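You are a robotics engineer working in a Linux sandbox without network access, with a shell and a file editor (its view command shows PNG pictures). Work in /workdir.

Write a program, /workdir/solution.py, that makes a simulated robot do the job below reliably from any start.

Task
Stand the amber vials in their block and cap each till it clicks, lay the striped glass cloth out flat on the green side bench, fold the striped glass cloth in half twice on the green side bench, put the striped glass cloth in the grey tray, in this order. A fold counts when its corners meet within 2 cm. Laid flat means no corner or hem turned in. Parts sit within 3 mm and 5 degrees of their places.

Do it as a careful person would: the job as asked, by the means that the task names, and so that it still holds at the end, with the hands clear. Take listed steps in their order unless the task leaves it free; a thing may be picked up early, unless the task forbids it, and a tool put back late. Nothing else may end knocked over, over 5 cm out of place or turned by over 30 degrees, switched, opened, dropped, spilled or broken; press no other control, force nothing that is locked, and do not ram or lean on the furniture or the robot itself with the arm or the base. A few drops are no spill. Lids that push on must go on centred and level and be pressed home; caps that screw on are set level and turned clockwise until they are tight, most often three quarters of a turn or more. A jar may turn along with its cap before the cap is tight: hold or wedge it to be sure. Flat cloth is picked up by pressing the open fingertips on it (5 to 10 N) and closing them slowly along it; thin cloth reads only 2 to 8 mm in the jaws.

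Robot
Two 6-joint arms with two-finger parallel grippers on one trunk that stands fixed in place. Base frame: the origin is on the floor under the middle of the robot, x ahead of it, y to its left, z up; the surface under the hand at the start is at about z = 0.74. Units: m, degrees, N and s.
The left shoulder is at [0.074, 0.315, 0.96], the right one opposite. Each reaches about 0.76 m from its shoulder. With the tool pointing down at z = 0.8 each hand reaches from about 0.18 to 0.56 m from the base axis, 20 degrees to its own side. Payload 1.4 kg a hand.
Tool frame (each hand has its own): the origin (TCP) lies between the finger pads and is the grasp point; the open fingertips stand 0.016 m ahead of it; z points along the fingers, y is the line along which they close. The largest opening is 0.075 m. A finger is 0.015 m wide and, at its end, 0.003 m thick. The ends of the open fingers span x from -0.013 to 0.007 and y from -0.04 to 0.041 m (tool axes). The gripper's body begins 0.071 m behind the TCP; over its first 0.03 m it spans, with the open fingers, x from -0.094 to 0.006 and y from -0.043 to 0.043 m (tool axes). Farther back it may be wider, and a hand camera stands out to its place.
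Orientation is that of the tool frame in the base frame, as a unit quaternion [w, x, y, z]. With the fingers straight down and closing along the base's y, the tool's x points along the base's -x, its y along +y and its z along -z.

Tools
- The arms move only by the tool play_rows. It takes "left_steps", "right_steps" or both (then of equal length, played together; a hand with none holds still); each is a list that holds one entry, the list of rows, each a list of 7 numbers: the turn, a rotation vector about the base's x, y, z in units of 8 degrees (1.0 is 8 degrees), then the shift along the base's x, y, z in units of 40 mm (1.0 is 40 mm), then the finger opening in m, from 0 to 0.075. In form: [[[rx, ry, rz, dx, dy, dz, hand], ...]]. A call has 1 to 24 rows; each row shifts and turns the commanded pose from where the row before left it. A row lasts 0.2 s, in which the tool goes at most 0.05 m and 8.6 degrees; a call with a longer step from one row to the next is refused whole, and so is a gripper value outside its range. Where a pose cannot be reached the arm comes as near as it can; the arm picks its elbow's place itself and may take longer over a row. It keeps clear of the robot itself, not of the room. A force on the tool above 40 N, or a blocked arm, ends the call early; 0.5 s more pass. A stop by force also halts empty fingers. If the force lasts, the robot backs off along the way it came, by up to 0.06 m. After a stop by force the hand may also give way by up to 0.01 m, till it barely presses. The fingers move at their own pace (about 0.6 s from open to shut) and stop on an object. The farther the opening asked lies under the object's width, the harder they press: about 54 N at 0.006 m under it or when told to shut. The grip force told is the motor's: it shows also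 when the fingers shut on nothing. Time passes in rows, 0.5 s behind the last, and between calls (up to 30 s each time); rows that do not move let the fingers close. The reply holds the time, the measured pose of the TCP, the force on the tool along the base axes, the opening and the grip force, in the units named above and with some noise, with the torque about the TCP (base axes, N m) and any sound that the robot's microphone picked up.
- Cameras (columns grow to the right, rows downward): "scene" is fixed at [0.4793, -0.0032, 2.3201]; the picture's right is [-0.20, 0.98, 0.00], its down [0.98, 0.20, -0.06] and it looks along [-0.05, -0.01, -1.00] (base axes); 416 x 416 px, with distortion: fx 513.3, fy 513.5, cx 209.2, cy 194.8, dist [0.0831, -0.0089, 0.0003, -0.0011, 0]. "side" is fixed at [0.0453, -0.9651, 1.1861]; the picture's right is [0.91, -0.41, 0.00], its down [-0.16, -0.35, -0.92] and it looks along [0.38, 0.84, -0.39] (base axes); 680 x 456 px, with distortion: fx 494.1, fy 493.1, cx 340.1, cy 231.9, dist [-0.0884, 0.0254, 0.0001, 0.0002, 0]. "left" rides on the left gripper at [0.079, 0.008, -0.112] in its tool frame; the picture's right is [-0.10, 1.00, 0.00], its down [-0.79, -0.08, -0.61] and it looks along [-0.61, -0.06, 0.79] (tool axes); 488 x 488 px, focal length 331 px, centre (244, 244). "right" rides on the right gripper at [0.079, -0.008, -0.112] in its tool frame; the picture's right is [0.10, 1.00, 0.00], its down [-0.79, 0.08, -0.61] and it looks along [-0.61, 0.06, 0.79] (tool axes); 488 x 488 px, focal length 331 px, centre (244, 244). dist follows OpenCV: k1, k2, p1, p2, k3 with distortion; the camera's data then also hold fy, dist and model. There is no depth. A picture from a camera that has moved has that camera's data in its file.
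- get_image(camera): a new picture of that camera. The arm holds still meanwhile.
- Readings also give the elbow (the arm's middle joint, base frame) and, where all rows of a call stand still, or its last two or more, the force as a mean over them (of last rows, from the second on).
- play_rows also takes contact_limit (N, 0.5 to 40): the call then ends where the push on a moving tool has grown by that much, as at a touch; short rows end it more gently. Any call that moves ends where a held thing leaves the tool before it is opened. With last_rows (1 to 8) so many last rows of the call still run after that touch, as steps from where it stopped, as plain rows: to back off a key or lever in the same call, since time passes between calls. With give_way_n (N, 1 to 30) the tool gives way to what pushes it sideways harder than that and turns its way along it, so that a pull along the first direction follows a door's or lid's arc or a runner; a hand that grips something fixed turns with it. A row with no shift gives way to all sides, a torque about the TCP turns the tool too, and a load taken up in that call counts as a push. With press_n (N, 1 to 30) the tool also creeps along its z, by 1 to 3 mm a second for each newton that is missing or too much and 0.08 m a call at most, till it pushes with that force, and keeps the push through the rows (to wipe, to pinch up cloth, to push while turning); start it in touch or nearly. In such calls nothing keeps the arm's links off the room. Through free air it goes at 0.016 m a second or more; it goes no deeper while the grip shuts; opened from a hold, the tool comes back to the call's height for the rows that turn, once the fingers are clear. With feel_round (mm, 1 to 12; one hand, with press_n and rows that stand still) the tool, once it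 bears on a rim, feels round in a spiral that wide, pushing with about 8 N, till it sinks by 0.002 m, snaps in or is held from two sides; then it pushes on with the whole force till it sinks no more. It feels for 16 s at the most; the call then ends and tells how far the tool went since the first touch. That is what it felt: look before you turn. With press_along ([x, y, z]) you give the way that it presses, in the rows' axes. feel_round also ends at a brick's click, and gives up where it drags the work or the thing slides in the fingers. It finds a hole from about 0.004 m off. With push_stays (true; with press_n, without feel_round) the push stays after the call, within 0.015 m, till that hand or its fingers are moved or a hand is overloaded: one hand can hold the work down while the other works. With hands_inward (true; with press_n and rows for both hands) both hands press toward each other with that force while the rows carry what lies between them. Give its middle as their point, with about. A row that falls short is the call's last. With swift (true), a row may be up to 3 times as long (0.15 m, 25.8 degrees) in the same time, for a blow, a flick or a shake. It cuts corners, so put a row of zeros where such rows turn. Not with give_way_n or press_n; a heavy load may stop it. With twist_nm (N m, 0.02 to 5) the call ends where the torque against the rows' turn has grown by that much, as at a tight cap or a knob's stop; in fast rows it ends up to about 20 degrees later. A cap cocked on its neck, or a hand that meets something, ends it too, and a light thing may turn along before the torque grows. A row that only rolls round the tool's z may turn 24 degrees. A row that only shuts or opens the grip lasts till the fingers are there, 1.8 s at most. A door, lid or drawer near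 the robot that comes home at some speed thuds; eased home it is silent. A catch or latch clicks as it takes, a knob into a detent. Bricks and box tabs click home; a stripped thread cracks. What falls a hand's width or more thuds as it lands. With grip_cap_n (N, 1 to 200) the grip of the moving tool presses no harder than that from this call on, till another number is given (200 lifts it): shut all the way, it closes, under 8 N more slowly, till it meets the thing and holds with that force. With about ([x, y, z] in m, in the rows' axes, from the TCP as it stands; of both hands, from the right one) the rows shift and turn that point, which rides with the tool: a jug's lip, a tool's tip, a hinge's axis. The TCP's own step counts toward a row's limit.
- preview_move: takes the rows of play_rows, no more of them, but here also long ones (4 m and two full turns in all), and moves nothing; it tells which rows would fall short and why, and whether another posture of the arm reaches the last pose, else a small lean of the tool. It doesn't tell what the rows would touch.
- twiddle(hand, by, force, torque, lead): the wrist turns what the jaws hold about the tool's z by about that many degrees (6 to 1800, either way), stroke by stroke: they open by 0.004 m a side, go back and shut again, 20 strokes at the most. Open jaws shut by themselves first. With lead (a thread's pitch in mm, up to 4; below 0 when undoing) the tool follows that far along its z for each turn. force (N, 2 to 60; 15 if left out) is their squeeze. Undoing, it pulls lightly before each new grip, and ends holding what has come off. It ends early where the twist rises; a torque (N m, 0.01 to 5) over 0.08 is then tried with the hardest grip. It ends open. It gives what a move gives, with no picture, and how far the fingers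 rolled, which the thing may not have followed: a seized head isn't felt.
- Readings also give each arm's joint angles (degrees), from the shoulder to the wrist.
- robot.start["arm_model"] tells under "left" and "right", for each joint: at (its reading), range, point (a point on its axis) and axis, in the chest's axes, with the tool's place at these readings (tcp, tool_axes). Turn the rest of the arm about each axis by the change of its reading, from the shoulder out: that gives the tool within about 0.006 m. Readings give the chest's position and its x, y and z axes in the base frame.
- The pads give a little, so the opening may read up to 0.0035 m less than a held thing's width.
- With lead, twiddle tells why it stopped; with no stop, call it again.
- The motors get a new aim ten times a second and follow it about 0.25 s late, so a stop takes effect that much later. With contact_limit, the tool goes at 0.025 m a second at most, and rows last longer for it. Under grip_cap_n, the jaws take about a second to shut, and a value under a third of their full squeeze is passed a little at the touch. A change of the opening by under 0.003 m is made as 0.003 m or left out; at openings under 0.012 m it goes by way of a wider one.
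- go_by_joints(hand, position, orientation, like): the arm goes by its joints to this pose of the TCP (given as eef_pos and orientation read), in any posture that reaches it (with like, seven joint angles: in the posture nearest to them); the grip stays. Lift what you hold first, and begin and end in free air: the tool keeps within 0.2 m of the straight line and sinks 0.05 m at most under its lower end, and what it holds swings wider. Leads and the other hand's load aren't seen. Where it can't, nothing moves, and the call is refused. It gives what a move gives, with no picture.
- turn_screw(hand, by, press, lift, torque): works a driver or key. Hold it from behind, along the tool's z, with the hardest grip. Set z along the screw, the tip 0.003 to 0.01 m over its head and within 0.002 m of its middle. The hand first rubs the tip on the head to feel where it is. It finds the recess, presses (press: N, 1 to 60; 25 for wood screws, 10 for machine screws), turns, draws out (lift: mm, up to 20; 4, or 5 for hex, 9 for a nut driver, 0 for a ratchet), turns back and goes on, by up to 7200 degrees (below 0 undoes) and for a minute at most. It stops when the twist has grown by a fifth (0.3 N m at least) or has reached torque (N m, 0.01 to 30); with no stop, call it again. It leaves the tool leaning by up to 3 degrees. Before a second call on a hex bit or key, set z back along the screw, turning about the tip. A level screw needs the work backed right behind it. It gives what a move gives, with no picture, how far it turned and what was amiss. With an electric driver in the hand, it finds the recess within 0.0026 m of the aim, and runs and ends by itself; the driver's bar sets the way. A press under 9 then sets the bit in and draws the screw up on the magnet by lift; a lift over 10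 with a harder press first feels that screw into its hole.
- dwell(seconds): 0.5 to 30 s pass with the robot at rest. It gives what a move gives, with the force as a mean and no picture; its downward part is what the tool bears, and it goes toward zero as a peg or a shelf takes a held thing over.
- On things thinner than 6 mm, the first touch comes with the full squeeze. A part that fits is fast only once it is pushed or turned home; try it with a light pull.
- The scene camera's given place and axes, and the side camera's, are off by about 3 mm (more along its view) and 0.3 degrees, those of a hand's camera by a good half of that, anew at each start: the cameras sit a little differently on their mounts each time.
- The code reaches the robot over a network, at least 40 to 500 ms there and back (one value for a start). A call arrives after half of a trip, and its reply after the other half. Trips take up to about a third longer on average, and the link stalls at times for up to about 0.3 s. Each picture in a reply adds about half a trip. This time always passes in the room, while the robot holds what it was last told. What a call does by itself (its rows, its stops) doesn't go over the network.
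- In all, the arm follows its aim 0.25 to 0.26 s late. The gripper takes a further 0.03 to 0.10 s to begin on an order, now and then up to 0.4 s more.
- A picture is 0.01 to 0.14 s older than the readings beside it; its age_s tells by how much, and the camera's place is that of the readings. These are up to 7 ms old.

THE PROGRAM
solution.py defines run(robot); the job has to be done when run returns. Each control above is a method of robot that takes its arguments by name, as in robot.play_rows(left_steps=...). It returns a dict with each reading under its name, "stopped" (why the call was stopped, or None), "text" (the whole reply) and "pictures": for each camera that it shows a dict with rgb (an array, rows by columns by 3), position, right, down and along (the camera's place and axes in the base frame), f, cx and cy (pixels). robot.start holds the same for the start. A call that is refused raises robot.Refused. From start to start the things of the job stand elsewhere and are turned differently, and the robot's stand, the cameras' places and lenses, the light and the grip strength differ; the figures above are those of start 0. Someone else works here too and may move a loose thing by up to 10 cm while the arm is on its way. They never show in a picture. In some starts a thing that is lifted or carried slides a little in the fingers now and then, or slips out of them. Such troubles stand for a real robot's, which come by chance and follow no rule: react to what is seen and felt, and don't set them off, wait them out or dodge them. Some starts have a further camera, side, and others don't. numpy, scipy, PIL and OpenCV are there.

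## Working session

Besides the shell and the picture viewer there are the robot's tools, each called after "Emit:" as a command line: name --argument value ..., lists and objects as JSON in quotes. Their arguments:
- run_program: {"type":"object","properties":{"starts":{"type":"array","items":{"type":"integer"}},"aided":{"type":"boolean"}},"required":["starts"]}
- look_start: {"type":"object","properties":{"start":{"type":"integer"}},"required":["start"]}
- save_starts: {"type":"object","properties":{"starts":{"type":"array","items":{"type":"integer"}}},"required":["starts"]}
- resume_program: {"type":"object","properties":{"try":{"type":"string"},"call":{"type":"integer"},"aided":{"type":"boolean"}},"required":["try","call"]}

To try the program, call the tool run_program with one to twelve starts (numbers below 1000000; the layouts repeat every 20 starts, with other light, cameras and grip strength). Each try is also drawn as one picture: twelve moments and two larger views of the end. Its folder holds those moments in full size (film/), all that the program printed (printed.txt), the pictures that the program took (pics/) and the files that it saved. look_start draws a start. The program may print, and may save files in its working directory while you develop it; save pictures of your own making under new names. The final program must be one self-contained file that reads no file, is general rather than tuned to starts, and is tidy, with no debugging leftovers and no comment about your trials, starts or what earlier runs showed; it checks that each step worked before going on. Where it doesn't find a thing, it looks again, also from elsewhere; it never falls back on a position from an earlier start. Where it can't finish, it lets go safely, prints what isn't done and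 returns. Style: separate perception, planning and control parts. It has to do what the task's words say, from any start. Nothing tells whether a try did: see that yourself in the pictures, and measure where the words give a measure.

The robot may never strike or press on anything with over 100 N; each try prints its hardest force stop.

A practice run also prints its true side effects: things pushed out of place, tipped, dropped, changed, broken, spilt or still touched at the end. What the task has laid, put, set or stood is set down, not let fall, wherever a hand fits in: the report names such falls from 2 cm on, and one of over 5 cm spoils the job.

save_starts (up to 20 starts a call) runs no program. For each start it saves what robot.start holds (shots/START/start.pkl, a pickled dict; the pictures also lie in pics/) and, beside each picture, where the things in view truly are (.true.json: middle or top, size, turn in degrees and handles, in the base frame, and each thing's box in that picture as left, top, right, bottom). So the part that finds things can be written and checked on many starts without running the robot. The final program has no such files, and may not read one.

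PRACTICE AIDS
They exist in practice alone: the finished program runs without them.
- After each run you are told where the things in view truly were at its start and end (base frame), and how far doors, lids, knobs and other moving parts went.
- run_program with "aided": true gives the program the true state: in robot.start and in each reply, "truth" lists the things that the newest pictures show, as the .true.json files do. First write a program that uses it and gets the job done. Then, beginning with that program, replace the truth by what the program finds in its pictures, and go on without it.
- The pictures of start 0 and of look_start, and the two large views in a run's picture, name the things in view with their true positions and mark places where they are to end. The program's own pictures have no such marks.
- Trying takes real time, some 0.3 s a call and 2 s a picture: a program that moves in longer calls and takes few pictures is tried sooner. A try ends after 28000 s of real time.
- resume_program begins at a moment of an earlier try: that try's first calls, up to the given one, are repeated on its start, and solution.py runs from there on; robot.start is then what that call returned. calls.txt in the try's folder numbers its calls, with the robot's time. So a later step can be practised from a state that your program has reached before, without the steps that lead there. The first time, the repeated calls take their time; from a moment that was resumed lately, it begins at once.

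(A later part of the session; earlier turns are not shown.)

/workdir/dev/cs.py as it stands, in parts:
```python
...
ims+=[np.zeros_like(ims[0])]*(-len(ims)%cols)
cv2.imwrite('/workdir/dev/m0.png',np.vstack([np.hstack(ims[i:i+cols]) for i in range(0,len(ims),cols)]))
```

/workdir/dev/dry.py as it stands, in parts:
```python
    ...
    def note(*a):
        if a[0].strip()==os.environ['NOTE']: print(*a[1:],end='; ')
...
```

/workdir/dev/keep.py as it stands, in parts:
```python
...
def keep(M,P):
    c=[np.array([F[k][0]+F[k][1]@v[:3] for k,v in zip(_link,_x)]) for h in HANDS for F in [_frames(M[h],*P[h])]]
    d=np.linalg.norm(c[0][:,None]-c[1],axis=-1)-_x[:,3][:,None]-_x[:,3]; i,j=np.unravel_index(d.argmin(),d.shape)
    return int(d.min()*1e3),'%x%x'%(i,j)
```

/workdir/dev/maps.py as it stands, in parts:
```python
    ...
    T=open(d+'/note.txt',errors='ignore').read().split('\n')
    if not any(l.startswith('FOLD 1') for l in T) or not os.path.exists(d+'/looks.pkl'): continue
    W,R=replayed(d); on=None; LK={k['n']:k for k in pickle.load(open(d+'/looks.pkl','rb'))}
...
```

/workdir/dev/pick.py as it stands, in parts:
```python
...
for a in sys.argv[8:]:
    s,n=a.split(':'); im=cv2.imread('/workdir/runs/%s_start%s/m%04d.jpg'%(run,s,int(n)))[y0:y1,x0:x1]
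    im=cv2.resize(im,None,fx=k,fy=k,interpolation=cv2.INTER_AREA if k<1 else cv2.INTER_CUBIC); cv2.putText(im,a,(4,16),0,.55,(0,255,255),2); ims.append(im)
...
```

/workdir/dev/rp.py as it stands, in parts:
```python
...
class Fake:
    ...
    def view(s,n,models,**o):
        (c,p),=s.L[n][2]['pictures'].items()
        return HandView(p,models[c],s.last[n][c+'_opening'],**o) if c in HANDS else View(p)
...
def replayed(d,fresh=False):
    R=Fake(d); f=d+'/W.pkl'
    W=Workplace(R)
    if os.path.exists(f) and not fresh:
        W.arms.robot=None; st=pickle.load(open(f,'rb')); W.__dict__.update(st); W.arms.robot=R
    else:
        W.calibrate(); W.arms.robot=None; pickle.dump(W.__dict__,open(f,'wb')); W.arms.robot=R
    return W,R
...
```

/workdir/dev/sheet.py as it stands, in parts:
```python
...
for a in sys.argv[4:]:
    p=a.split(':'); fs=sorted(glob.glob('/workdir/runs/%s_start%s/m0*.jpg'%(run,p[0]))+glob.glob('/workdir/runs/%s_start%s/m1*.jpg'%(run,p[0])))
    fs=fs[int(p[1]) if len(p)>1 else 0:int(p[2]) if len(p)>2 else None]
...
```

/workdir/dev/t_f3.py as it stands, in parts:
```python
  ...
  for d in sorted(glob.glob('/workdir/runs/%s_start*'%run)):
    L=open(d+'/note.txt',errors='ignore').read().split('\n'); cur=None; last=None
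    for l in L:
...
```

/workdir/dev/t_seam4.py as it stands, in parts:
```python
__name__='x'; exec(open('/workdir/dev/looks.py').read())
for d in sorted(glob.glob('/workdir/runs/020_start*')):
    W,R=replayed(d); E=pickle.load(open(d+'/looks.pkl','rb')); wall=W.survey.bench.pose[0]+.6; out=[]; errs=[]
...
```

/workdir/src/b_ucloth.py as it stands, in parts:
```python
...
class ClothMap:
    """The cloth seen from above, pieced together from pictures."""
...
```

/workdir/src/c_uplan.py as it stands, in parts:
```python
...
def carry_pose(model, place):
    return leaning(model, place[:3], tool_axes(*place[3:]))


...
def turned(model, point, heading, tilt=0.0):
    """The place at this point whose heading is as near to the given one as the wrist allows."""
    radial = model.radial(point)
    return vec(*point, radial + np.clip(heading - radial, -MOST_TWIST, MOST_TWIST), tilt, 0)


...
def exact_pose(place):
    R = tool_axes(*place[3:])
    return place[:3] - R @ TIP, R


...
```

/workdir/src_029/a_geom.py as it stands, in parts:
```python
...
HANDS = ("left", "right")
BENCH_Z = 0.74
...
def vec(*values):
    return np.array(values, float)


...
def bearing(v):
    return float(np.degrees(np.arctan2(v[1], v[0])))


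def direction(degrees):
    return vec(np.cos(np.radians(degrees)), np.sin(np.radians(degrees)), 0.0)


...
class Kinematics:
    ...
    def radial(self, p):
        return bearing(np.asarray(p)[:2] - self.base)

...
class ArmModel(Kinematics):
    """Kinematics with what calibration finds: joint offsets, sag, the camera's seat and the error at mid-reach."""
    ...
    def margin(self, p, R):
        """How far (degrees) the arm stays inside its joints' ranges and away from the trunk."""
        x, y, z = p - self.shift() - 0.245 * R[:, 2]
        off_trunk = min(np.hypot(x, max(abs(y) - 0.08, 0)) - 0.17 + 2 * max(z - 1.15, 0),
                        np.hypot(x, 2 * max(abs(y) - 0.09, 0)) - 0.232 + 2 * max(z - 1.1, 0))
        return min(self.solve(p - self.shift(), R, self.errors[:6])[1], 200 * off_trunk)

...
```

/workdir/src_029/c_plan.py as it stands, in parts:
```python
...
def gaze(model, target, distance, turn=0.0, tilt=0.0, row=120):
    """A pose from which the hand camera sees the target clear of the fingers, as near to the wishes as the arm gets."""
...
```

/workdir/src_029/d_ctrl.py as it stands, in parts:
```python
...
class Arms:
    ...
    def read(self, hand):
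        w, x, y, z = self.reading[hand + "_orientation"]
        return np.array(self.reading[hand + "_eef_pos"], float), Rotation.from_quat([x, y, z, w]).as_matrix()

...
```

```bash
cd /workdir; cat src/a_geom.py; sed -n 1,140p src/e_job.py
```

```text
import copy
from functools import cached_property

import cv2
import numpy as np
from scipy import ndimage
from scipy.optimize import least_squares, linear_sum_assignment
from scipy.spatial.transform import Rotation

# =====================================================================================================
# Geometry and kinematics
# =====================================================================================================

HANDS = ("left", "right")
BENCH_Z = 0.74
OPEN = 0.075
UP = np.array([0.0, 0.0, 1.0])
DOWN = np.diag([-1.0, 1.0, -1.0])
MOST_ELBOW_BEND = 144.0

# The balls (x, y, z, radius in mm) round the upper arm, the forearm, the wrist and the hand that the arms keep apart.
ARM_BALLS = (((41, 0, 156, 50), (13, -1, 250, 62)),
             ((-32, 50, 21, 42), (-19, -68, 40, 20), (-56, -1, 139, 45), (-47, -51, 254, 11)),
             ((12, 0, 11, 56), (-45, -2, 70, 46)),
             ((-25, -27, -117, 4), (-38, 4, -118, 5), (98, -11, -112, 11), (-122, 51, -59, 2), (-63, -29, -93, 16),
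              (-44, -20, 25, 21)))


def vec(*values):
    return np.array(values, float)


def unit(v):
    v = np.asarray(v, float)
    return v / max(np.linalg.norm(v), 1e-12)


def unit_rows(rows):
    return rows / np.maximum(np.linalg.norm(rows, axis=1, keepdims=True), 1e-12)


def norm(v):
    return float(np.linalg.norm(v))


def at_height(p, z):
    return vec(p[0], p[1], z)


def rot(v):
    return cv2.Rodrigues(np.asarray(v, float))[0]


def rotvec(R):
    return Rotation.from_matrix(R).as_rotvec()


def wrap(degrees):
    return (degrees + 180.0) % 360.0 - 180.0


def bearing(v):
    return float(np.degrees(np.arctan2(v[1], v[0])))


def direction(degrees):
    return vec(np.cos(np.radians(degrees)), np.sin(np.radians(degrees)), 0.0)


def tool_axes(heading, tilt=0.0, roll=0.0):
    """Fingers down, swung by tilt toward the heading (where the hand camera looks), rolled about the heading."""
    h, t, r = np.radians([heading, tilt, roll])
    return rot([0, 0, h]) @ rot([r, 0, 0]) @ rot([0, -t, 0]) @ DOWN


class Kinematics:
    """One arm's joint chain, from the arm model that the robot reports."""

    def __init__(self, model, chest):
        used = [0, 1, 3, 4, 5, 6]
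        points = np.array(model["point"], float)[used] + chest
        axes = np.array([unit(model["axis"][i]) for i in used])
        tcp, R = np.array(model["tcp"], float) + chest, np.array(model["tool_axes"], float).T
        for j, angle in enumerate(np.radians(np.array(model["at"])[used])):
            back = rot(-angle * axes[j])
            points[j + 1:] = points[j] + (points[j + 1:] - points[j]) @ back.T
            axes[j + 1:] = axes[j + 1:] @ back.T
            tcp, R = points[j] + back @ (tcp - points[j]), back @ R
        self.points, self.axes, self.tcp, self.R = points, np.round(axes), tcp, np.round(R)
        self.limits = np.radians(np.array(model["range"], float)[used])
        self.limits[2, 1] = np.radians(MOST_ELBOW_BEND)
        self.base = points[0, :2]
        self.wrist = vec(points[5, 0], points[0, 1], points[5, 2])
        self.wrist_in_tool = self.R.T @ (self.wrist - tcp)

    def chain(self, q):
        """Joint points, joint axes, TCP and tool axes at joint angles q (radians)."""
        R, shift = np.eye(3), np.zeros(3)
        points, axes = np.empty((6, 3)), np.empty((6, 3))
        for j in range(6):
            points[j], axes[j] = R @ self.points[j] + shift, R @ self.axes[j]
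            R = R @ rot(q[j] * self.axes[j])
            shift = points[j] - R @ self.points[j]
        return points, axes, R @ self.tcp + shift, R @ self.R

    def forward(self, q):
        return self.chain(q)[2:]

    def solve(self, p, R, offsets=0.0):
        """Joint angles for a tool pose, and how far (degrees) the tightest joint stays inside its range."""
        P = self.points
        wrist = p + R @ self.wrist_in_tool
        out = wrist[:2] - self.base
        swing = np.arctan2(out[1], out[0])
        local = rot([0, 0, -swing]) @ R
        pitch = np.arctan2(local[0, 2], local[2, 2]) % (2 * np.pi)
        yaw = np.arccos(np.clip(local[1, 2] * self.R[1, 2], -1, 1))
        rest = (rot([0, pitch, 0]) @ rot(yaw * self.axes[4])).T @ local @ self.R.T
        roll = np.arctan2(rest[0, 2], rest[0, 0])
        last = self.wrist[2] - P[3, 2]
        r = np.hypot(*out) - (P[1, 0] - P[0, 0]) - last * np.sin(pitch)
        z = wrist[2] - P[1, 2] - last * np.cos(pitch)
        upper, fore = P[2, 2] - P[1, 2], np.hypot(*(P[3] - P[2])[[0, 2]])
        cosine = (r * r + z * z - upper ** 2 - fore ** 2) / (2 * upper * fore)
        bend = np.arccos(np.clip(cosine, -1, 1))
        shoulder = np.arctan2(r, z) - np.arctan2(fore * np.sin(bend), upper + fore * np.cos(bend))
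        elbow = bend - np.arctan2(*(P[3] - P[2])[[0, 2]])
        q = vec(swing * self.axes[0, 2], shoulder, elbow, pitch - shoulder - elbow, yaw, roll)
        read = q - offsets
        margin = min((read - self.limits[:, 0]).min(), (self.limits[:, 1] - read).min(), (bend - 0.2) / 2)
        return q, float(np.degrees(margin)) - 100 * max(cosine - 1, 0)

    def balls(self, p, R):
        """The arm at this tool pose as balls (x, y, z, radius)."""
        q = self.solve(p, R)[0]
        points, turn, frames = self.chain(q)[0], rot(q[0] * self.axes[0]), []
        for j in (1, 2, 3):
            turn = turn @ rot(q[j] * self.axes[j])
            frames.append((points[j], turn))
        return np.vstack([np.column_stack([origin + balls[:, :3] @ axes.T, balls[:, 3]])
                          for (origin, axes), link in zip(frames + [(p, R)], ARM_BALLS) for balls in [np.array(link) / 1000]])

    def radial(self, p):
        return bearing(np.asarray(p)[:2] - self.base)

    def distance(self, p):
        return norm(np.asarray(p)[:2] - self.base)


class ArmModel(Kinematics):
    """Kinematics with what calibration finds: joint offsets, sag, the camera's seat and the error at mid-reach."""

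    USUAL = np.r_[np.radians([0, -0.3, 0.8, 0, 0, 0, 0.45, 0.15]), np.zeros(9)]
    SPREAD = np.r_[np.radians([0.6, 0.5, 0.8, 2.0, 2.0, 2.0, 0.25, 0.15]), 0.0018, 0.0018, 0.0025, [0.003] * 3,
                   [0.002] * 3]

    def __init__(self, start, hand):
        super().__init__(start["arm_model"][hand], np.array(start["chest position"], float))
        picture, model = start["pictures"][hand], start["arm_model"][hand]
        tool = Rotation.from_matrix(np.array(model["tool_axes"], float).T).as_matrix()
        camera = Rotation.from_matrix(np.column_stack([picture[k] for k in ("right", "down", "along")])).as_matrix()
        self.seat = tool.T @ (np.array(picture["position"]) - start[hand + "_eef_pos"]), tool.T @ camera
        self.errors = self.USUAL.copy()
        self.middle = vec(self.base[0] + 0.39, self.base[1], 0.8)
        self.middle_joints, self.shifts = self.solve(self.middle, DOWN)[0], {}

    def shift(self):
        """The offset of the whole arm with which its error at mid-reach is the calibrated one."""
        key, q = self.errors[:8].tobytes(), self.middle_joints
        if key not in self.shifts:
            self.shifts = {key: self.middle - self.forward(q + self.deviation(q))[0]}
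        return self.shifts[key] + self.errors[14:]

    def deviation(self, q):
        e = self.errors
        return e[:6] + vec(0, e[6] * (np.sin(q[1]) - 0.6), 0, e[7] * np.tanh(4 * np.sin(q[1:4].sum())), 0, 0)

    def pose(self, q):
        """The tool's true pose at the joint readings q."""
        p, R = self.forward(q + self.deviation(q))
        return p + self.shift(), R

    def joints(self, p, R):
        """The joint readings at which the tool truly has this pose."""
        q = self.solve(p - self.shift(), R)[0]
        return q - self.deviation(q - self.deviation(q))

    def margin(self, p, R):
        """How far (degrees) the arm stays inside its joints' ranges and away from the trunk."""
        x, y, z = p - self.shift() - 0.245 * R[:, 2]
        off_trunk = min(np.hypot(x, max(abs(y) - 0.08, 0)) - 0.17 + 2 * max(z - 1.15, 0),
                        np.hypot(x, 2 * max(abs(y) - 0.09, 0)) - 0.232 + 2 * max(z - 1.1, 0))
        return min(self.solve(p - self.shift(), R, self.errors[:6])[1], 200 * off_trunk)

    def true_seat(self):
        return self.seat[0] + self.seat[1] @ self.errors[8:11], self.seat[1] @ rot(self.errors[11:14])

    def camera(self, p, R):
        position, axes = self.true_seat()
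        return p + R @ position, R @ axes


FINGERTIPS = np.array([[0.004, -0.0395, 0.0139], [0.004, 0.0395, 0.0139]])


def gripper_slabs(opening):
    """The fingers and the gripper's body as convex pieces of eight corners each, in the tool's axes."""
    fin = [(0.016, -0.007, 0.003), (-0.004, -0.024, 0.009), (-0.026, -0.05, 0.017), (-0.045, -0.094, 0.028),
           (-0.058, -0.094, 0.028)]
    slabs = [[(x, side * (opening / 2 + y), z) for z, far, thick in pair for x in (0.007, far) for y in (0, thick)]
             for pair in zip(fin, fin[1:]) for side in (-1, 1)]
    for zs, half in (((-0.056, -0.068), opening / 2 + 0.028), ((-0.068, -0.085), 0.048)):
        slabs.append([(x, y, z) for z in zs for x in (0.007, -0.094) for y in (-half, half)])
    return np.array(slabs)


# =====================================================================================================
# The job: getting to know the bench
# =====================================================================================================

CRUISE = BENCH_Z + 0.085


class Workplace:
    """The arms, and what is known of the bench."""

    def __init__(self, robot):
        self.arms = Arms(robot)
        self.models, self.survey, self.fixed_views = self.arms.model, None, []
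        self.fixed_cameras = [name for name in ("scene", "side") if name in robot.start["pictures"]]

    def look(self, poses):
        poses = {hand: pose for hand, pose in poses.items() if pose is not None}
        if poses:
            self.arms.through([poses], speed=0.22)
        return [self.arms.picture(hand) for hand in poses]

    def lookouts(self, outward=45, heading=45):
        return {hand: lookout(self.models[hand], outward, heading) for hand in HANDS}

    def find_landmarks(self, survey):
        views = self.fixed_views = [self.arms.picture(name) for name in self.fixed_cameras]
        for edge in map(find_bench_edge, views):
            if survey.bench.pose is None and edge is not None:
                survey.bench.put((edge, 0.0, 0.0))
        for mark, shape in ((survey.block, (BLOCK_SIZE, BLOCK_TOP, range(-30, 31, 10))),
                            (survey.tray, (TRAY_SIZE, TRAY_TOP - 0.01, range(-45, 46, 5)))):
            (score, pose), view = max(((find_box(view, *shape), view) for view in views), key=lambda match: match[0][0])
            if mark.pose is None and score > 0.6:
                mark.put(pose)
                mark.follow(view, (3, 2))
                mark.put(mark.pose)

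    def take_survey(self):
        """Finds the landmarks, and the arms' errors from pictures of them. Tells whether all pictures agree."""
        survey = Survey(self.models)
        for outward, heading in ((45, 45), (0, 0), (-25, -35), (80, 80)):
            if outward < 80 or len(survey.landmarks()) < 3:
                survey.views += self.look(self.lookouts(outward, heading))
            if len(survey.landmarks()) < 3:
                self.find_landmarks(survey)
        if len(survey.landmarks()) < 3:
            return False
        block, tray, close = at_height(survey.block.pose, BLOCK_TOP), at_height(survey.tray.pose, TRAY_TOP), []
        for turn, tilt, distance in ((0, -8, 0.26), (50, 5, 0.25), (0, 30, 0.28), (-50, 5, 0.25), (0, 5, 0.33)):
            close += self.look({"left": gaze(self.models["left"], block, distance, turn, tilt),
                                "right": gaze(self.models["right"], tray, distance + 0.13, -turn, tilt, 140)})
        survey.views += close
        for hand in HANDS:
            self.models[hand].errors[:] = ArmModel.USUAL
            survey.tips[hand] = find_fingertips(survey.views_of(hand))
            survey.align_wrist(hand)
        survey.adjust((18, 14, 10, 10, 6, 4, 3))
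        survey.ends = find_bench_ends(survey.views + self.fixed_views, survey.bench.pose[0])
        self.survey, self.arms.goal = survey, {hand: self.arms.pose(hand) for hand in HANDS}
        shares = [(survey.block if view.model is self.models["left"] else survey.tray).agreement(view) for view in close]
        note("survey", np.round(shares, 2), survey.block.pose, survey.tray.pose, survey.bench.pose[0], survey.ends)
        return min(shares) > 0.3

    def calibrate(self):
        if not any(self.take_survey() for _ in range(3)) and self.survey is None:
            raise Trouble("the bench, the block or the tray was not found")
        self.arms.through([{"right": self.lookouts()["right"]}])


# =====================================================================================================
# The job: vials and caps
# =====================================================================================================

HOLE_FLOOR, CAP_OVERLAP = BLOCK_TOP - 0.016, 0.010
HOLES = range(4)


class VialWork:
    """Stands the vials in the block and caps them."""

    def __init__(self, place):
        self.arms, self.survey, self.block = place.arms, place.survey, place.survey.block
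        self.hand, self.model, self.parts = "left", place.models["left"], Parts(place.survey)
        self.filled, self.unclicked, self.held = {VIAL: set(), CAP: set()}, set(), None
        self.heap = heap_posts(self.survey.views + place.fixed_views, self.survey)
        for view in self.survey.views:
            self.parts.notice(view)

    def seat(self, kind, number):
        """Where the foot of a part is to end."""
        z = HOLE_FLOOR + (VIAL.height - CAP_OVERLAP if kind is CAP else 0.0)
        return self.block.placed(at_height(hole_centres()[number], z))

    def room(self, but=None):
        slab = self.block.placed([(x, y, 0) for x in np.linspace(-0.019, 0.019, 4) for y in np.linspace(-0.079, 0.079, 14)])
        posts = [(x, y, 0.009, BLOCK_TOP) for x, y, _ in slab] + self.heap + self.parts.posts(but)
        posts += [(x, y, 0.008, TRAY_TOP) for x, y, _ in self.survey.tray.placed(rectangle(TRAY_SIZE, 0, 0.02, 0)[0])]
        posts += [(*self.seat(kind, number)[:2], kind.radius, self.seat(kind, number)[2] + kind.height)
                  for kind, numbers in self.filled.items() for number in numbers if number != but]
        return Room(posts, self.survey)

    def across(self):
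        return float(np.degrees(self.block.pose[2]))

    def travel(self, p, R, jaws=None, grip=None):
        """Goes up, over and down to a pose, high enough for the hand and what it holds."""
        arms, hand = self.arms, self.hand
        (start, axes), cloud = arms.goal[hand], hand_cloud(self.model, OPEN)
        cloud = cloud if grip is None else np.vstack([cloud, grip.foot])
        height = CRUISE - min((cloud @ R[2]).min(), (cloud @ axes[2]).min())
        jaws = arms.jaws[hand] if jaws is None else jaws
        stations = [(at_height(start, height), axes)] if start[2] < height - 0.002 else []
        stations += [(at_height(p, max(p[2], height)), R, jaws)] + ([(p, R, jaws)] if p[2] < height else [])
        if arms.through([{hand: station} for station in stations], speed=0.18):
            raise Trouble("the hand was stopped on its way")
        if grip is not None and arms.opening(hand) < 0.01:
            raise Trouble("the %s was lost" % grip.kind.name)

    def look_at(self, target, distance=0.33, turn=0.0, grip=None):
        pose = gaze(self.model, target, distance, turn, 10)
        if pose is not None:
            self.travel(*pose, OPEN if grip is None else None, grip)
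        return self.arms.picture(self.hand)

    def hunt(self):
        """Looks round the block until all parts that are still wanted are known."""
        wanted = {kind: len(HOLES) - len(numbers) for kind, numbers in self.filled.items()}
        if all(len(self.parts.of(kind)) >= count for kind, count in wanted.items()):
            return
        scene, centre = self.arms.picture("scene"), at_height(self.block.pose, BENCH_Z)
        hints = [foot for kind in wanted for foot in self.parts.search(scene, kind)]
        places = [centre + (x, y, 0) for x, y in ((0.2, 0.15), (0.2, -0.15), (0, -0.3), (-0.1, -0.1), (-0.1, 0.12), (0.05, 0.28))]
        for number, target in enumerate(hints + places):
            if all(len(self.parts.of(kind)) >= count for kind, count in wanted.items()):
                return
            if number >= len(hints) or all(norm(target - part.foot) > 0.025 for part in self.parts.items):
                self.parts.notice(self.look_at(target))
```

```bash
cd /workdir; ls -d runs/028_* runs/027_* | tr '\n' ' '; python3 - <<'E'
import glob,cv2,numpy as np
ims=[]
for d in sorted(glob.glob('/workdir/runs/028_start*')+glob.glob('/workdir/runs/027_start*')+glob.glob('/workdir/runs/020_start*')):
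    fs=sorted(glob.glob(d+'/m0*.jpg'))
    if not fs: continue
    im=cv2.imread(fs[0]); h,w=im.shape[:2]
    k=int(d.split('start')[1])%20
    ims.append((k,cv2.resize(im[h//2-150:h//2+150,w//2-200:w//2+200],(400,300))))
seen={}
for k,im in ims: seen.setdefault(k,im)
ims=[]
for k in sorted(seen):
    im=seen[k].copy(); cv2.putText(im,str(k),(4,24),0,.8,(0,255,255),2); ims.append(im)
ims+=[np.zeros((300,400,3),np.uint8)]*(-len(ims)%4)
cv2.imwrite('/workdir/dev/m0.png',np.vstack([np.hstack(ims[i:i+4]) for i in range(0,len(ims),4)]))
E
```

```text
runs/027_start300 runs/027_start301 runs/027_start303 runs/027_start305 runs/027_start306 runs/027_start307 runs/027_start308 runs/027_start310 runs/027_start312 runs/027_start313 runs/027_start316 runs/027_start319 runs/028_start320 runs/028_start321 runs/028_start322 runs/028_start324 runs/028_start326 runs/028_start328 runs/028_start329 runs/028_start330 runs/028_start333 runs/028_start334 runs/028_start336 runs/028_start338 
```

View /workdir/dev/m0.png

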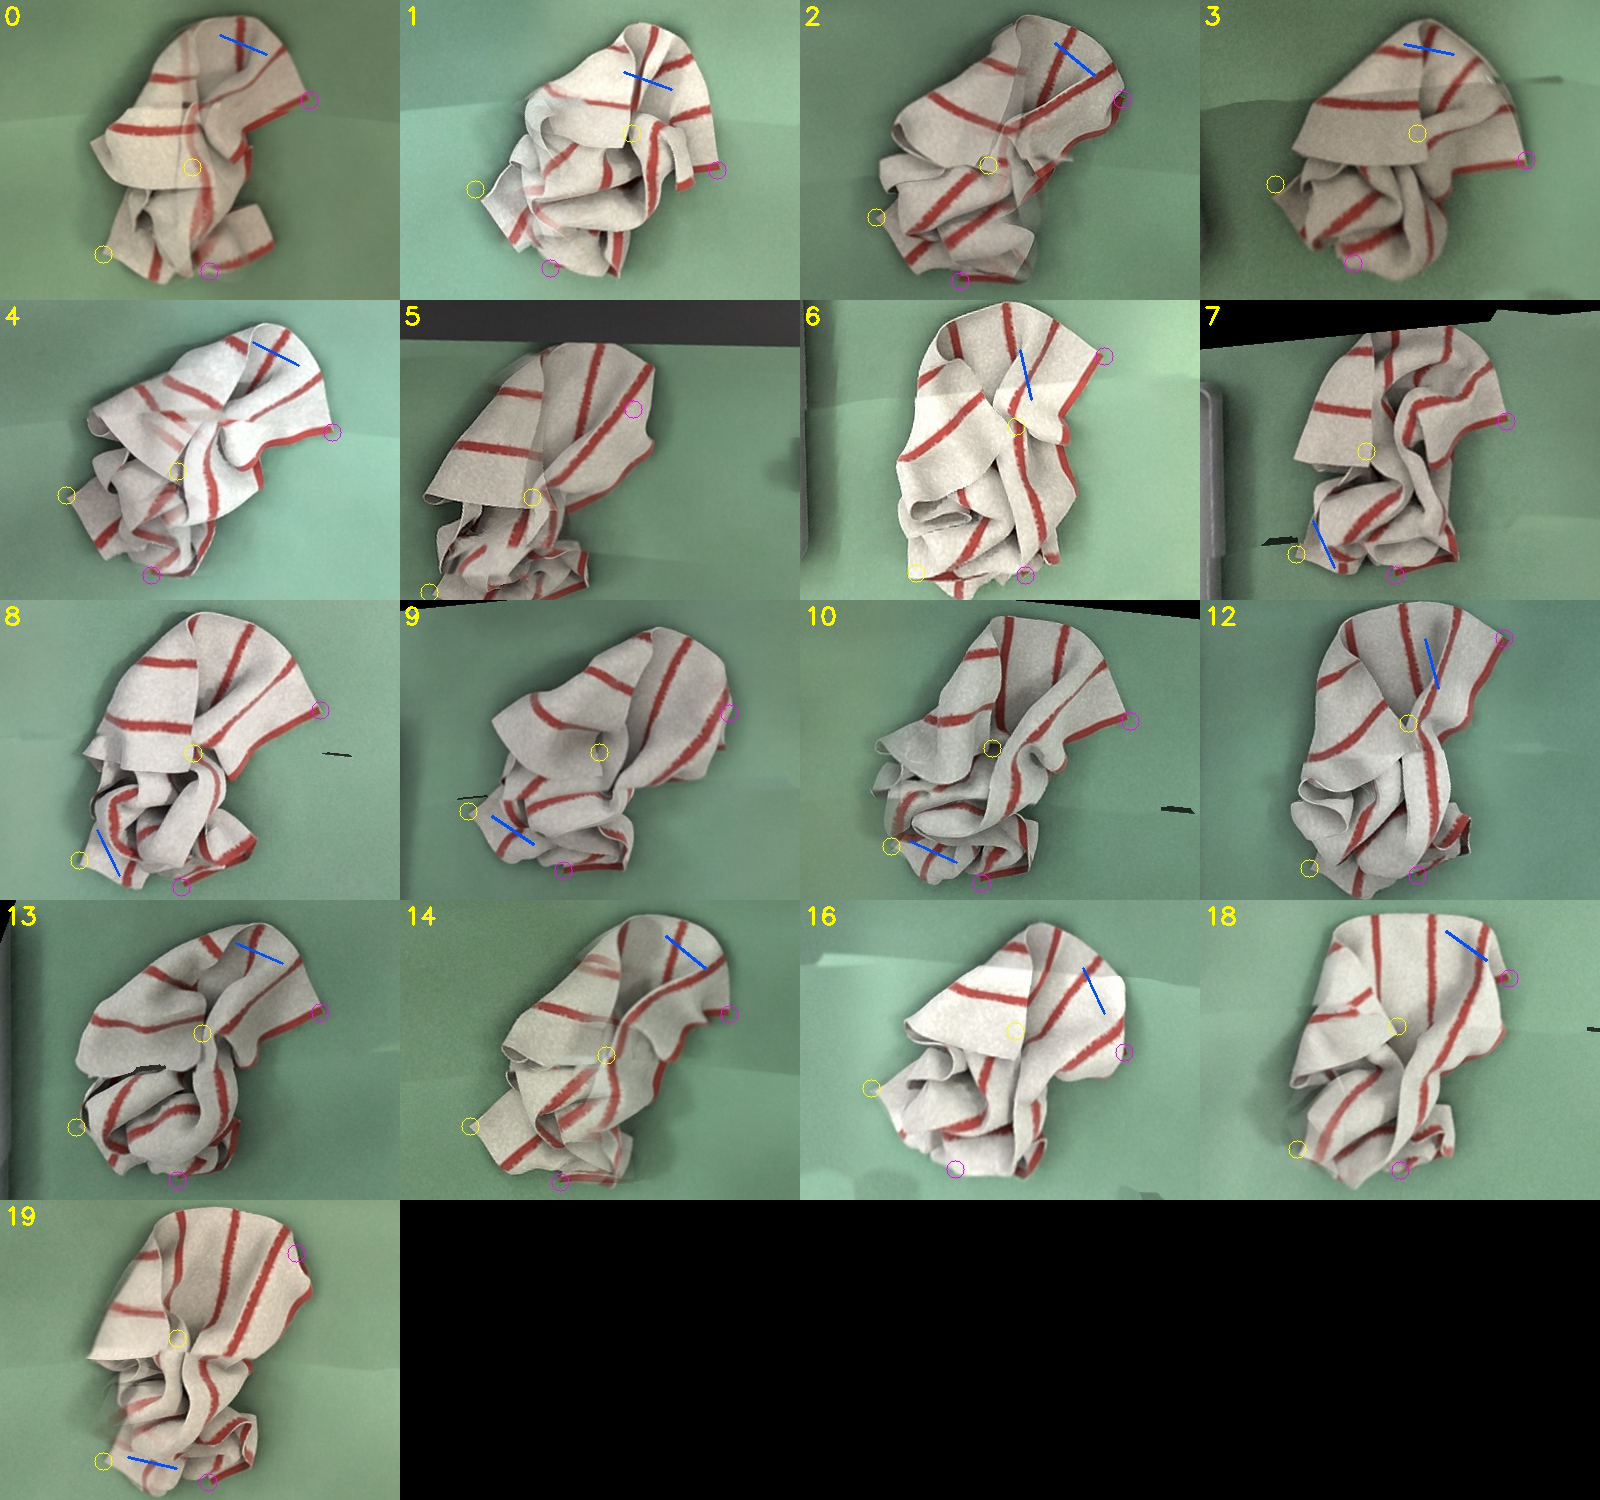

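```bash
cd /workdir; python3 dev/t_f3.py 029 030 | cut -c1-200; python3 - <<'E'
import glob,cv2,numpy as np,re
ims=[]
for d in sorted(glob.glob('/workdir/runs/030_start*')):
    L=open(d+'/note.txt',errors='ignore').read().split('\n'); on=False
    for l in L:
        if l.startswith('FOLD 2'): on=True
        if on and l.startswith('T laid'):
            n=int(l.split()[3]); fs=[f for f in glob.glob(d+'/s*_laid_left.png') if abs(int(re.findall(r's(\d+)_laid',f)[0])-n)<4]
            if fs: a=cv2.resize(cv2.imread(fs[0])[:400],(366,300))
        if on and l.startswith('T look'):
            on=False; im=cv2.imread(d+'/m%04d.jpg'%int(l.split()[3])); h,w=im.shape[:2]; b=im[h//2-125:h//2+125,w//2-170:w//2+170]; b=cv2.resize(b,(408,300)); cv2.putText(b,d[-3:]+':'+l.split()[3],(4,24),0,.7,(0,255,255),2)
            ims.append(np.hstack([a,b]))
ims=ims[:10]; ims+=[np.zeros_like(ims[0])]*(-len(ims)%2)
cv2.imwrite('/workdir/dev/m0.png',np.vstack([np.hstack(ims[i:i+2]) for i in range(0,len(ims),2)]))
E
```

```text
029_start348 #508 apex 0.13 bias 0.014  op 3.6 edge-c -7 hem-c 0 bottom moved [3,13] top-bottom [0,-14,20] [-12,-16,8] at  [ 1. -0. 13.]
029_start356 #306 apex 0.1 bias 0.014  op 2.8 edge-c -3 hem-c 0 bottom moved [-26,7] top-bottom [-30,-48,35] [12,18,0] at  [21. 15. 23.]
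029_start370 #541 apex 0.13 bias 0.014  op 2.2 edge-c -3 hem-c -2 bottom moved [4,-1] top-bottom [-17,-12,23] [-14,-14,30] at  [-1. -1. 10.]
030_start410 #228 apex 0.12 bias 0.016  op 3.7 edge-c 2 hem-c 2 bottom moved [-2,0] top-bottom [-6,10,12] [2,16,6] at  [ 1.  1. 12.]
030_start428 #251 apex 0.12 bias 0.016  op 2.9 edge-c 0 hem-c 3 bottom moved [0,12] top-bottom [-74,-91,8] [-2,7,14] at  [ 3.  1. 13.]
030_start436 #265 apex 0.12 bias 0.016  op 5.4 edge-c 1 hem-c 1 bottom moved [0,-12] top-bottom [-5,24,4] [0,30,2] at  [-0. -3. 14.]
```

View /workdir/dev/m0.png

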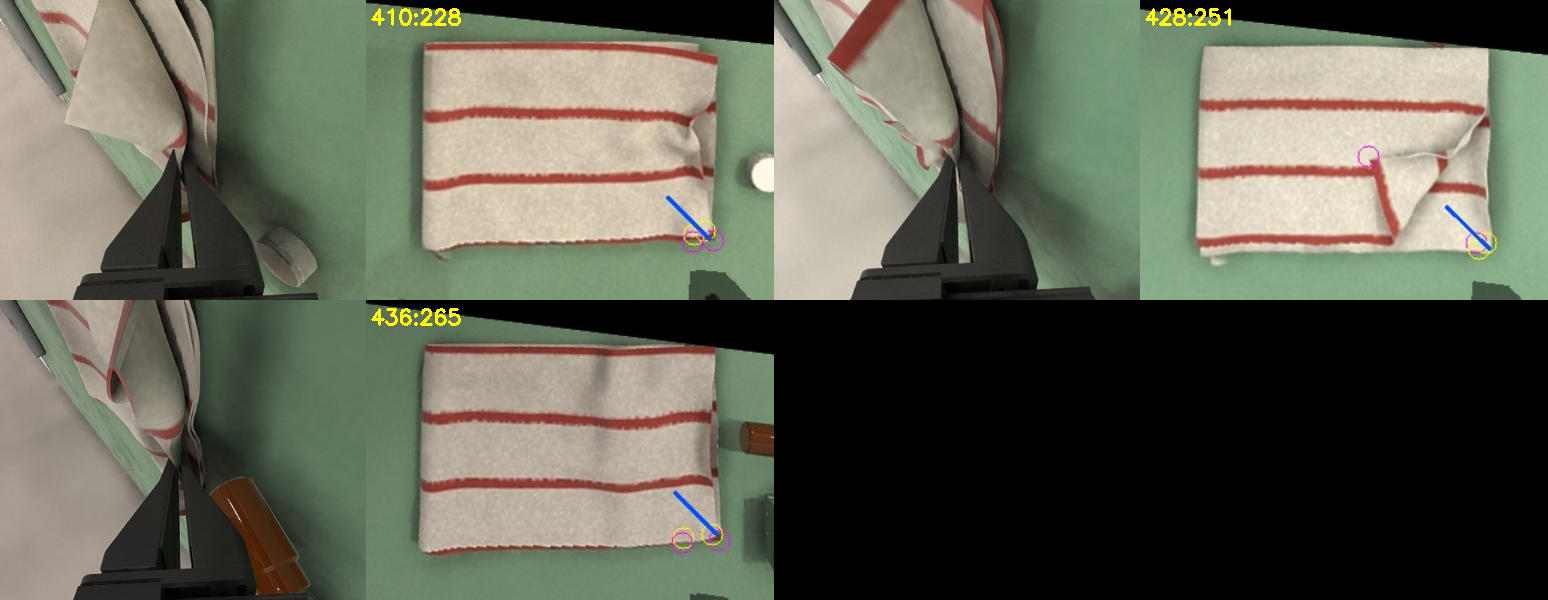

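```bash
cd /workdir; cat dev/rp.py | head -30; cat dev/keep.py; cat > dev/t_air.py <<'E'
exec(open('/workdir/dev/rp.py').read())
exec(open('/workdir/dev/keep.py').read())
CAL=pickle.load(open('/workdir/runs/016_start4/cal.pkl','rb')); M={h:ArmModel(CAL['start'],h) for h in HANDS}
print(np.degrees(M['left'].limits).round())
for x in (.38,.42,.46,.5):
  for y in (.05,0,-.04,-.08):
    out=[]
    for hd in (-90,90):
        pl=turned(M['left'],vec(x,y,BENCH_Z+.67),hd); P=carry_pose(M['left'],pl)
        out.append('hd%d:%s'%(pl[3],'no' if P is None else int(np.degrees(np.arccos(-P[1][2,2])))))
    for hd in (90,70,50):
        ok=[t for t in range(40,95,5) if min(M['right'].margin(*exact_pose(vec(*(vec(x,y,BENCH_Z+z)+b*direction(hd)),hd,t,0))) for b in(-.09,.02) for z in(.12,.16))>3]
        out.append('grab%d:%s'%(hd,(ok[0],ok[-1]) if ok else None))
    tip=vec(x,y,BENCH_Z+.12)
    for hd in (115,60):
        g=gaze(M['right'],tip,.34,hd-M['right'].radial(tip),42,120)
        out.append('view%d:%s'%(hd,None if g is None else (int(bearing(-g[1][:,0])),int(np.degrees(np.arccos(-g[1][2,2]))))))
    print(x,y,*out)
for y,z in ((-.02,.07),(.1,.12),(.17,.11),(.24,.08),(.3,.042)):
    print(y,z,[l for l in range(40,125,5) if M['left'].margin(*exact_pose(vec(.39,y,BENCH_Z+z,0,18,-l)))>4][-1:],[l for l in range(40,125,5) if M['left'].margin(*exact_pose(vec(.39,y,BENCH_Z+z,0,35,-l)))>4][-1:],[l for l in range(40,125,5) if carry_pose(M['left'],vec(.39,y,BENCH_Z+z,0,18,-l)) is not None][-1:])
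E
python3 dev/t_air.py
```

```text
# replay helpers: W,R = replayed(rundir) gives a calibrated Workplace; R.view(n) gives the picture of call n
exec(open('/workdir/dev/lib.py').read())
for _f in sorted(glob.glob('/workdir/src/[a-e]_*.py')): exec(compile(open(_f).read(),_f,'exec'))
import time
QUIET=[not os.environ.get("V")]
def note(*a):
    if not QUIET[0]: print(*a)
def dbg(*a,**k): pass
def truth_near(p): return ''
class Fake:
    class Refused(Exception): pass
    def __init__(s,d):
        s.d=d; s.L,P=loadpics(d); s.n=0; s.last={}; s.truths={}
        for i,c,p,last,t in P: s.L[i][2]['pictures'][c]=p; s.last[i]=last; s.truths[i]=t
        s.start=s.L[0][2]
    def __getattr__(s,name):
        def f(**k):
            if name=='go_by_joints' and s.L[s.n+1][0]!=name: return s.L[s.n][2]
            s.n+=1; assert s.L[s.n][0]==name,(s.n,name,s.L[s.n][0]); return s.L[s.n][2]
        return f
    def view(s,n,models,**o):
        (c,p),=s.L[n][2]['pictures'].items()
        return HandView(p,models[c],s.last[n][c+'_opening'],**o) if c in HANDS else View(p)
    def views(s,models,cams=HANDS,first=1,**o):
        for n in range(first,len(s.L)):
            if s.L[n][0]=='get_image' and s.L[n][1]['camera'] in cams: yield n,s.view(n,models,**o)
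def replayed(d,fresh=False):
    R=Fake(d); f=d+'/W.pkl'
    W=Workplace(R)
    if os.path.exists(f) and not fresh:
# fitted keep-clear model: keep(M,{hand:pose}) -> gap in mm
_link,_x=pickle.load(open('/workdir/dev/spheres.pkl','rb'))
def _frames(m,p,R):
    q=m.solve(p,R)[0]; Rm=np.eye(3); sh=np.zeros(3); out=[]
    for j in range(6):
        P=Rm@m.points[j]+sh; Rm=Rm@rot(q[j]*m.axes[j]); sh=P-Rm@m.points[j]; out.append((P,Rm))
    return [out[1],out[2],out[3],(p,R)]
def keep(M,P):
    c=[np.array([F[k][0]+F[k][1]@v[:3] for k,v in zip(_link,_x)]) for h in HANDS for F in [_frames(M[h],*P[h])]]
    d=np.linalg.norm(c[0][:,None]-c[1],axis=-1)-_x[:,3][:,None]-_x[:,3]; i,j=np.unravel_index(d.argmin(),d.shape)
    return int(d.min()*1e3),'%x%x'%(i,j)
[[-148.  173.]
 [ -88.  118.]
 [   2.  144.]
 [ -88.   88.]
 [   2.  178.]
 [-118.  118.]]
0.38 0.05 hd-90:87 hd69:77 grab90:(40, 85) grab70:(40, 55) grab50:None view115:(100, 40) view60:(59, 40)
0.38 0 hd-90:89 hd64:79 grab90:(40, 85) grab70:(40, 50) grab50:(40, 40) view115:(100, 40) view60:(59, 40)
0.38 -0.04 hd-90:92 hd61:81 grab90:(40, 85) grab70:(40, 45) grab50:None view115:(85, 40) view60:(59, 40)
0.38 -0.08 hd-90:95 hd58:84 grab90:(40, 75) grab70:(40, 50) grab50:None view115:(85, 40) view60:(59, 40)
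0.42 0.05 hd-90:88 hd73:79 grab90:(40, 90) grab70:(40, 65) grab50:(40, 50) view115:(100, 40) view60:(59, 40)
0.42 0 hd-90:91 hd68:82 grab90:(40, 85) grab70:(40, 60) grab50:(40, 45) view115:(85, 40) view60:(59, 40)
0.42 -0.04 hd-90:94 hd64:84 grab90:(40, 85) grab70:(40, 60) grab50:(40, 40) view115:(85, 40) view60:(59, 40)
0.42 -0.08 hd-90:98 hd61:87 grab90:(40, 75) grab70:(40, 60) grab50:(40, 40) view115:(85, 40) view60:(59, 40)
0.46 0.05 hd-90:90 hd75:82 grab90:(40, 90) grab70:(40, 85) grab50:(40, 60) view115:(85, 40) view60:(59, 40)
0.46 0 hd-90:94 hd71:85 grab90:(40, 85) grab70:(40, 75) grab50:(40, 55) view115:(85, 40) view60:(59, 40)
0.46 -0.04 hd-90:97 hd67:87 grab90:(40, 85) grab70:(40, 75) grab50:(40, 50) view115:(85, 40) view60:(59, 40)
0.46 -0.08 hd-90:no hd64:91 grab90:(40, 75) grab70:(40, 80) grab50:(40, 50) view115:(85, 40) view60:(59, 40)
0.5 0.05 hd-90:94 hd78:85 grab90:(40, 90) grab70:(40, 85) grab50:(40, 70) view115:(85, 40) view60:(59, 40)
0.5 0 hd-90:97 hd73:88 grab90:(40, 85) grab70:(40, 85) grab50:(40, 65) view115:(85, 40) view60:(59, 40)
0.5 -0.04 hd-90:no hd70:92 grab90:(40, 85) grab70:(40, 85) grab50:(40, 60) view115:(85, 40) view60:(59, 40)
0.5 -0.08 hd-90:no hd67:96 grab90:(40, 75) grab70:(40, 85) grab50:(40, 60) view115:(85, 44) view60:(59, 40)
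-0.02 0.07 [80] [50] [115]
0.1 0.12 [85] [] [105]
0.17 0.11 [85] [] [105]
0.24 0.08 [85] [] [105]
0.3 0.042 [80] [80] [95]
```

```bash
cd /workdir; sed -n 30,60p dev/rp.py; cat dev/looks.py; cat dev/t_set.py | head -30; cat dev/ed.py
```

```text
    if os.path.exists(f) and not fresh:
        W.arms.robot=None; st=pickle.load(open(f,'rb')); W.__dict__.update(st); W.arms.robot=R
    else:
        W.calibrate(); W.arms.robot=None; pickle.dump(W.__dict__,open(f,'wb')); W.arms.robot=R
    return W,R
def dots(im,px,col,r=1):
    for q in px: cv2.circle(im,tuple(int(round(a)) for a in np.clip(q,-99,1999)),r,col,-1)
# collects all 'look' states of a run: views, survey, truth -> dev/looks_RUN.pkl
exec(open('/workdir/dev/rp.py').read())
import re
def collect(run):
    out=[]
    for d in sorted(glob.glob('/workdir/runs/%s_start*'%run)):
        W,R=replayed(d); s=int(d.split('start')[-1]); last=0
        for l in open(d+'/note.txt'):
            m=re.match(r'tray \[(.*)\]',l)
            if m: W.survey.tray.pose=np.array(m.group(1).split(),float)
            m=re.match(r'T look # (\d+) .*?(\[\[.*\]\]) (\S+)',l)
            if not m: continue
            n=int(m.group(1)); C=np.array(json.loads(m.group(2)))/1e3
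            if C[:,2].min()<.5: break
            ns=[]; k=n
            while R.L[k][0]=='get_image' or R.L[k-1][0]=='get_image' or (R.L[k-2][0]=='get_image' and len(ns)<4):
                if R.L[k][0]=='get_image' and R.L[k][1]['camera'] in HANDS: ns.append(k)
                k-=1
            out.append(dict(s=s,n=n,C=C,open=float(m.group(3)),ns=ns[::-1][-6:],tray=W.survey.tray.pose.copy(),d=d))
    return out
_cache={}
def state(e):
    if e['d'] not in _cache: _cache[e['d']]=replayed(e['d'])
    W,R=_cache[e['d']]; W.survey.tray.pose=e['tray']
    return W,[R.view(k,W.models) for k in e['ns']]
def mosaic(views,plan,z=.742):
    ws=[];ims=[]
    for v in views:
        px=plan.pixels(v,z).astype(np.float32); ins=cv2.remap(cv2.distanceTransform(np.pad(v.clear,1).astype(np.uint8),cv2.DIST_L2,3)[1:-1,1:-1],px,None,cv2.INTER_LINEAR)
        h=v.position[2]-z; sp=np.sum((plan.xy-v.position[:2])**2,-1); ws.append((np.clip(ins/15-.07,0,1)**2*h**6/(h*h+sp)**5)**4+1e-20); ims.append(cv2.remap(v.rgb[:,:,::-1].copy(),px,None,cv2.INTER_CUBIC))
    ws=np.array(ws); return ((ws[...,None]*np.array(ims)).sum(0)/ws.sum(0)[...,None]).astype(np.uint8)
if __name__=='__main__':
    E=collect(sys.argv[1]); pickle.dump(E,open('/workdir/dev/looks_%s.pkl'%sys.argv[1],'wb'))
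    print([(i,e['s'],e['n'],e['open'],len(e['ns'])) for i,e in enumerate(E)])
import re,sys,glob,numpy as np
def C(l): return np.array(eval(re.search(r'\[\[.*\]\]',l).group(0)),float)
for run in sys.argv[1:]:
  for d in sorted(glob.glob('/workdir/runs/%s_start*'%run)):
    L=open(d+'/note.txt',errors='ignore').read().split('\n'); out=[]; c=None
    for l in L:
        if l.startswith('FOLD 1'): break
        if l.startswith('T look') and '[[' in l: c=C(l)
        elif l.startswith('Q ') and c is not None:
            if float(l.split()[1])>.85:
                nz=np.cross(c[3]-c[0],c[1]-c[0])[2]
                out.append(('+' if nz>0 else '-')+','.join(str(int(z-741)) for z in c[:,2]))
        elif l.startswith('V ') and out: out.append(l.split()[1][0]+{1:'<',-1:'>',0:''}[eval(l.split(' ',2)[2])['side']]+(''.join(str(k) for k in np.argsort(c[:,0]*eval(l.split(' ',2)[2])['side'])[:2]) if l.split()[1][0]=='e' else ''))
        elif l.startswith('TWEAK'): out.append('TW')
    print(d[-3:],' '.join(out)[:260])
# tiny editing helpers
class F:
    def __init__(s,p): s.p='/workdir/'+p; s.s=open(s.p).read()
    def sub(s,a,b):
        assert s.s.count(a)>=1,a
        s.s=s.s.replace(a,b); return s
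    def between(s,a,b,new):
        i=s.s.index(a); j=s.s.index(b,i) if b else len(s.s); s.s=s.s[:i]+new+s.s[j:]; return s
    def __enter__(s): return s
    def __exit__(s,t,*a):
        if t is None: open(s.p,'w').write(s.s)
```

```bash
cd /workdir; cat > dev/t_heap.py <<'E'
exec(open('/workdir/dev/rp.py').read())
out=[]
for run in sys.argv[1:]:
  for d in sorted(glob.glob('/workdir/runs/%s_start*'%run)):
    if not os.path.exists(d+'/looks.pkl'): continue
    try:
        W,R=replayed(d); Ls=pickle.load(open(d+'/looks.pkl','rb'))
    except Exception as e: print(d,e); continue
    for k,e in enumerate(Ls[:1]):
        S=W.survey; S.tray.pose=e['tray']; S.block.pose=e['block']
        m=ClothMap([R.view(n,W.models) for n in e['ns']],S); m.survey=None; m.tips
        out.append((d,e['C'],m))
pickle.dump(out,open('/workdir/dev/heaps_%s.pkl'%sys.argv[1],'wb'))
E
(python3 dev/t_heap.py 027 029 > dev/o1.txt 2>&1 &) ; (python3 dev/t_heap.py 028 030 > dev/o2.txt 2>&1 &) ; cp -r src src_030; sed -n 340,373p src/e_job.py
```

```text
    def inspect(self, kind):
        """Checks in pictures that the holes have this part; those that have not count as empty again."""
        missing = set(self.filled[kind])
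        for turn in (0, 35, -35):
            self.find_block()
            centre = at_height(self.block.pose, BLOCK_TOP)
            view = self.look_at(centre, 0.24, self.across() - self.model.radial(centre) + turn)
            self.track_block(view)
            for number in sorted(missing):
                seat = self.seat(kind, number)
                foot, _, share = kind.fit(view, seat, spread=(0.001, 0.001, 0.002, 0.001), above=0.018 if kind is VIAL else -1.0)
                note("inspect", kind.name, number, (foot - seat) * 1e3, "%.2f" % share)
                if share > 0.5 and norm(foot - seat) < 0.0035:
                    missing.remove(number)
            if not missing:
                break
        self.filled[kind] -= missing

    def waiting(self, kind):
        return sorted((set(HOLES) if kind is VIAL else self.filled[VIAL]) - self.filled[kind])

    def run(self):
        for kind in (VIAL, CAP):
            for _ in range(18):
                if not self.waiting(kind):
                    break
                try:
                    self.place(kind, self.waiting(kind)[0])
                    if not self.waiting(kind):
                        self.inspect(kind)
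                except Trouble as trouble:
                    note("TROUBLE", trouble, self.arms.opening(self.hand))
                    dbg(self.arms.picture(self.hand), [], 'trouble')
                    self.recover()
```

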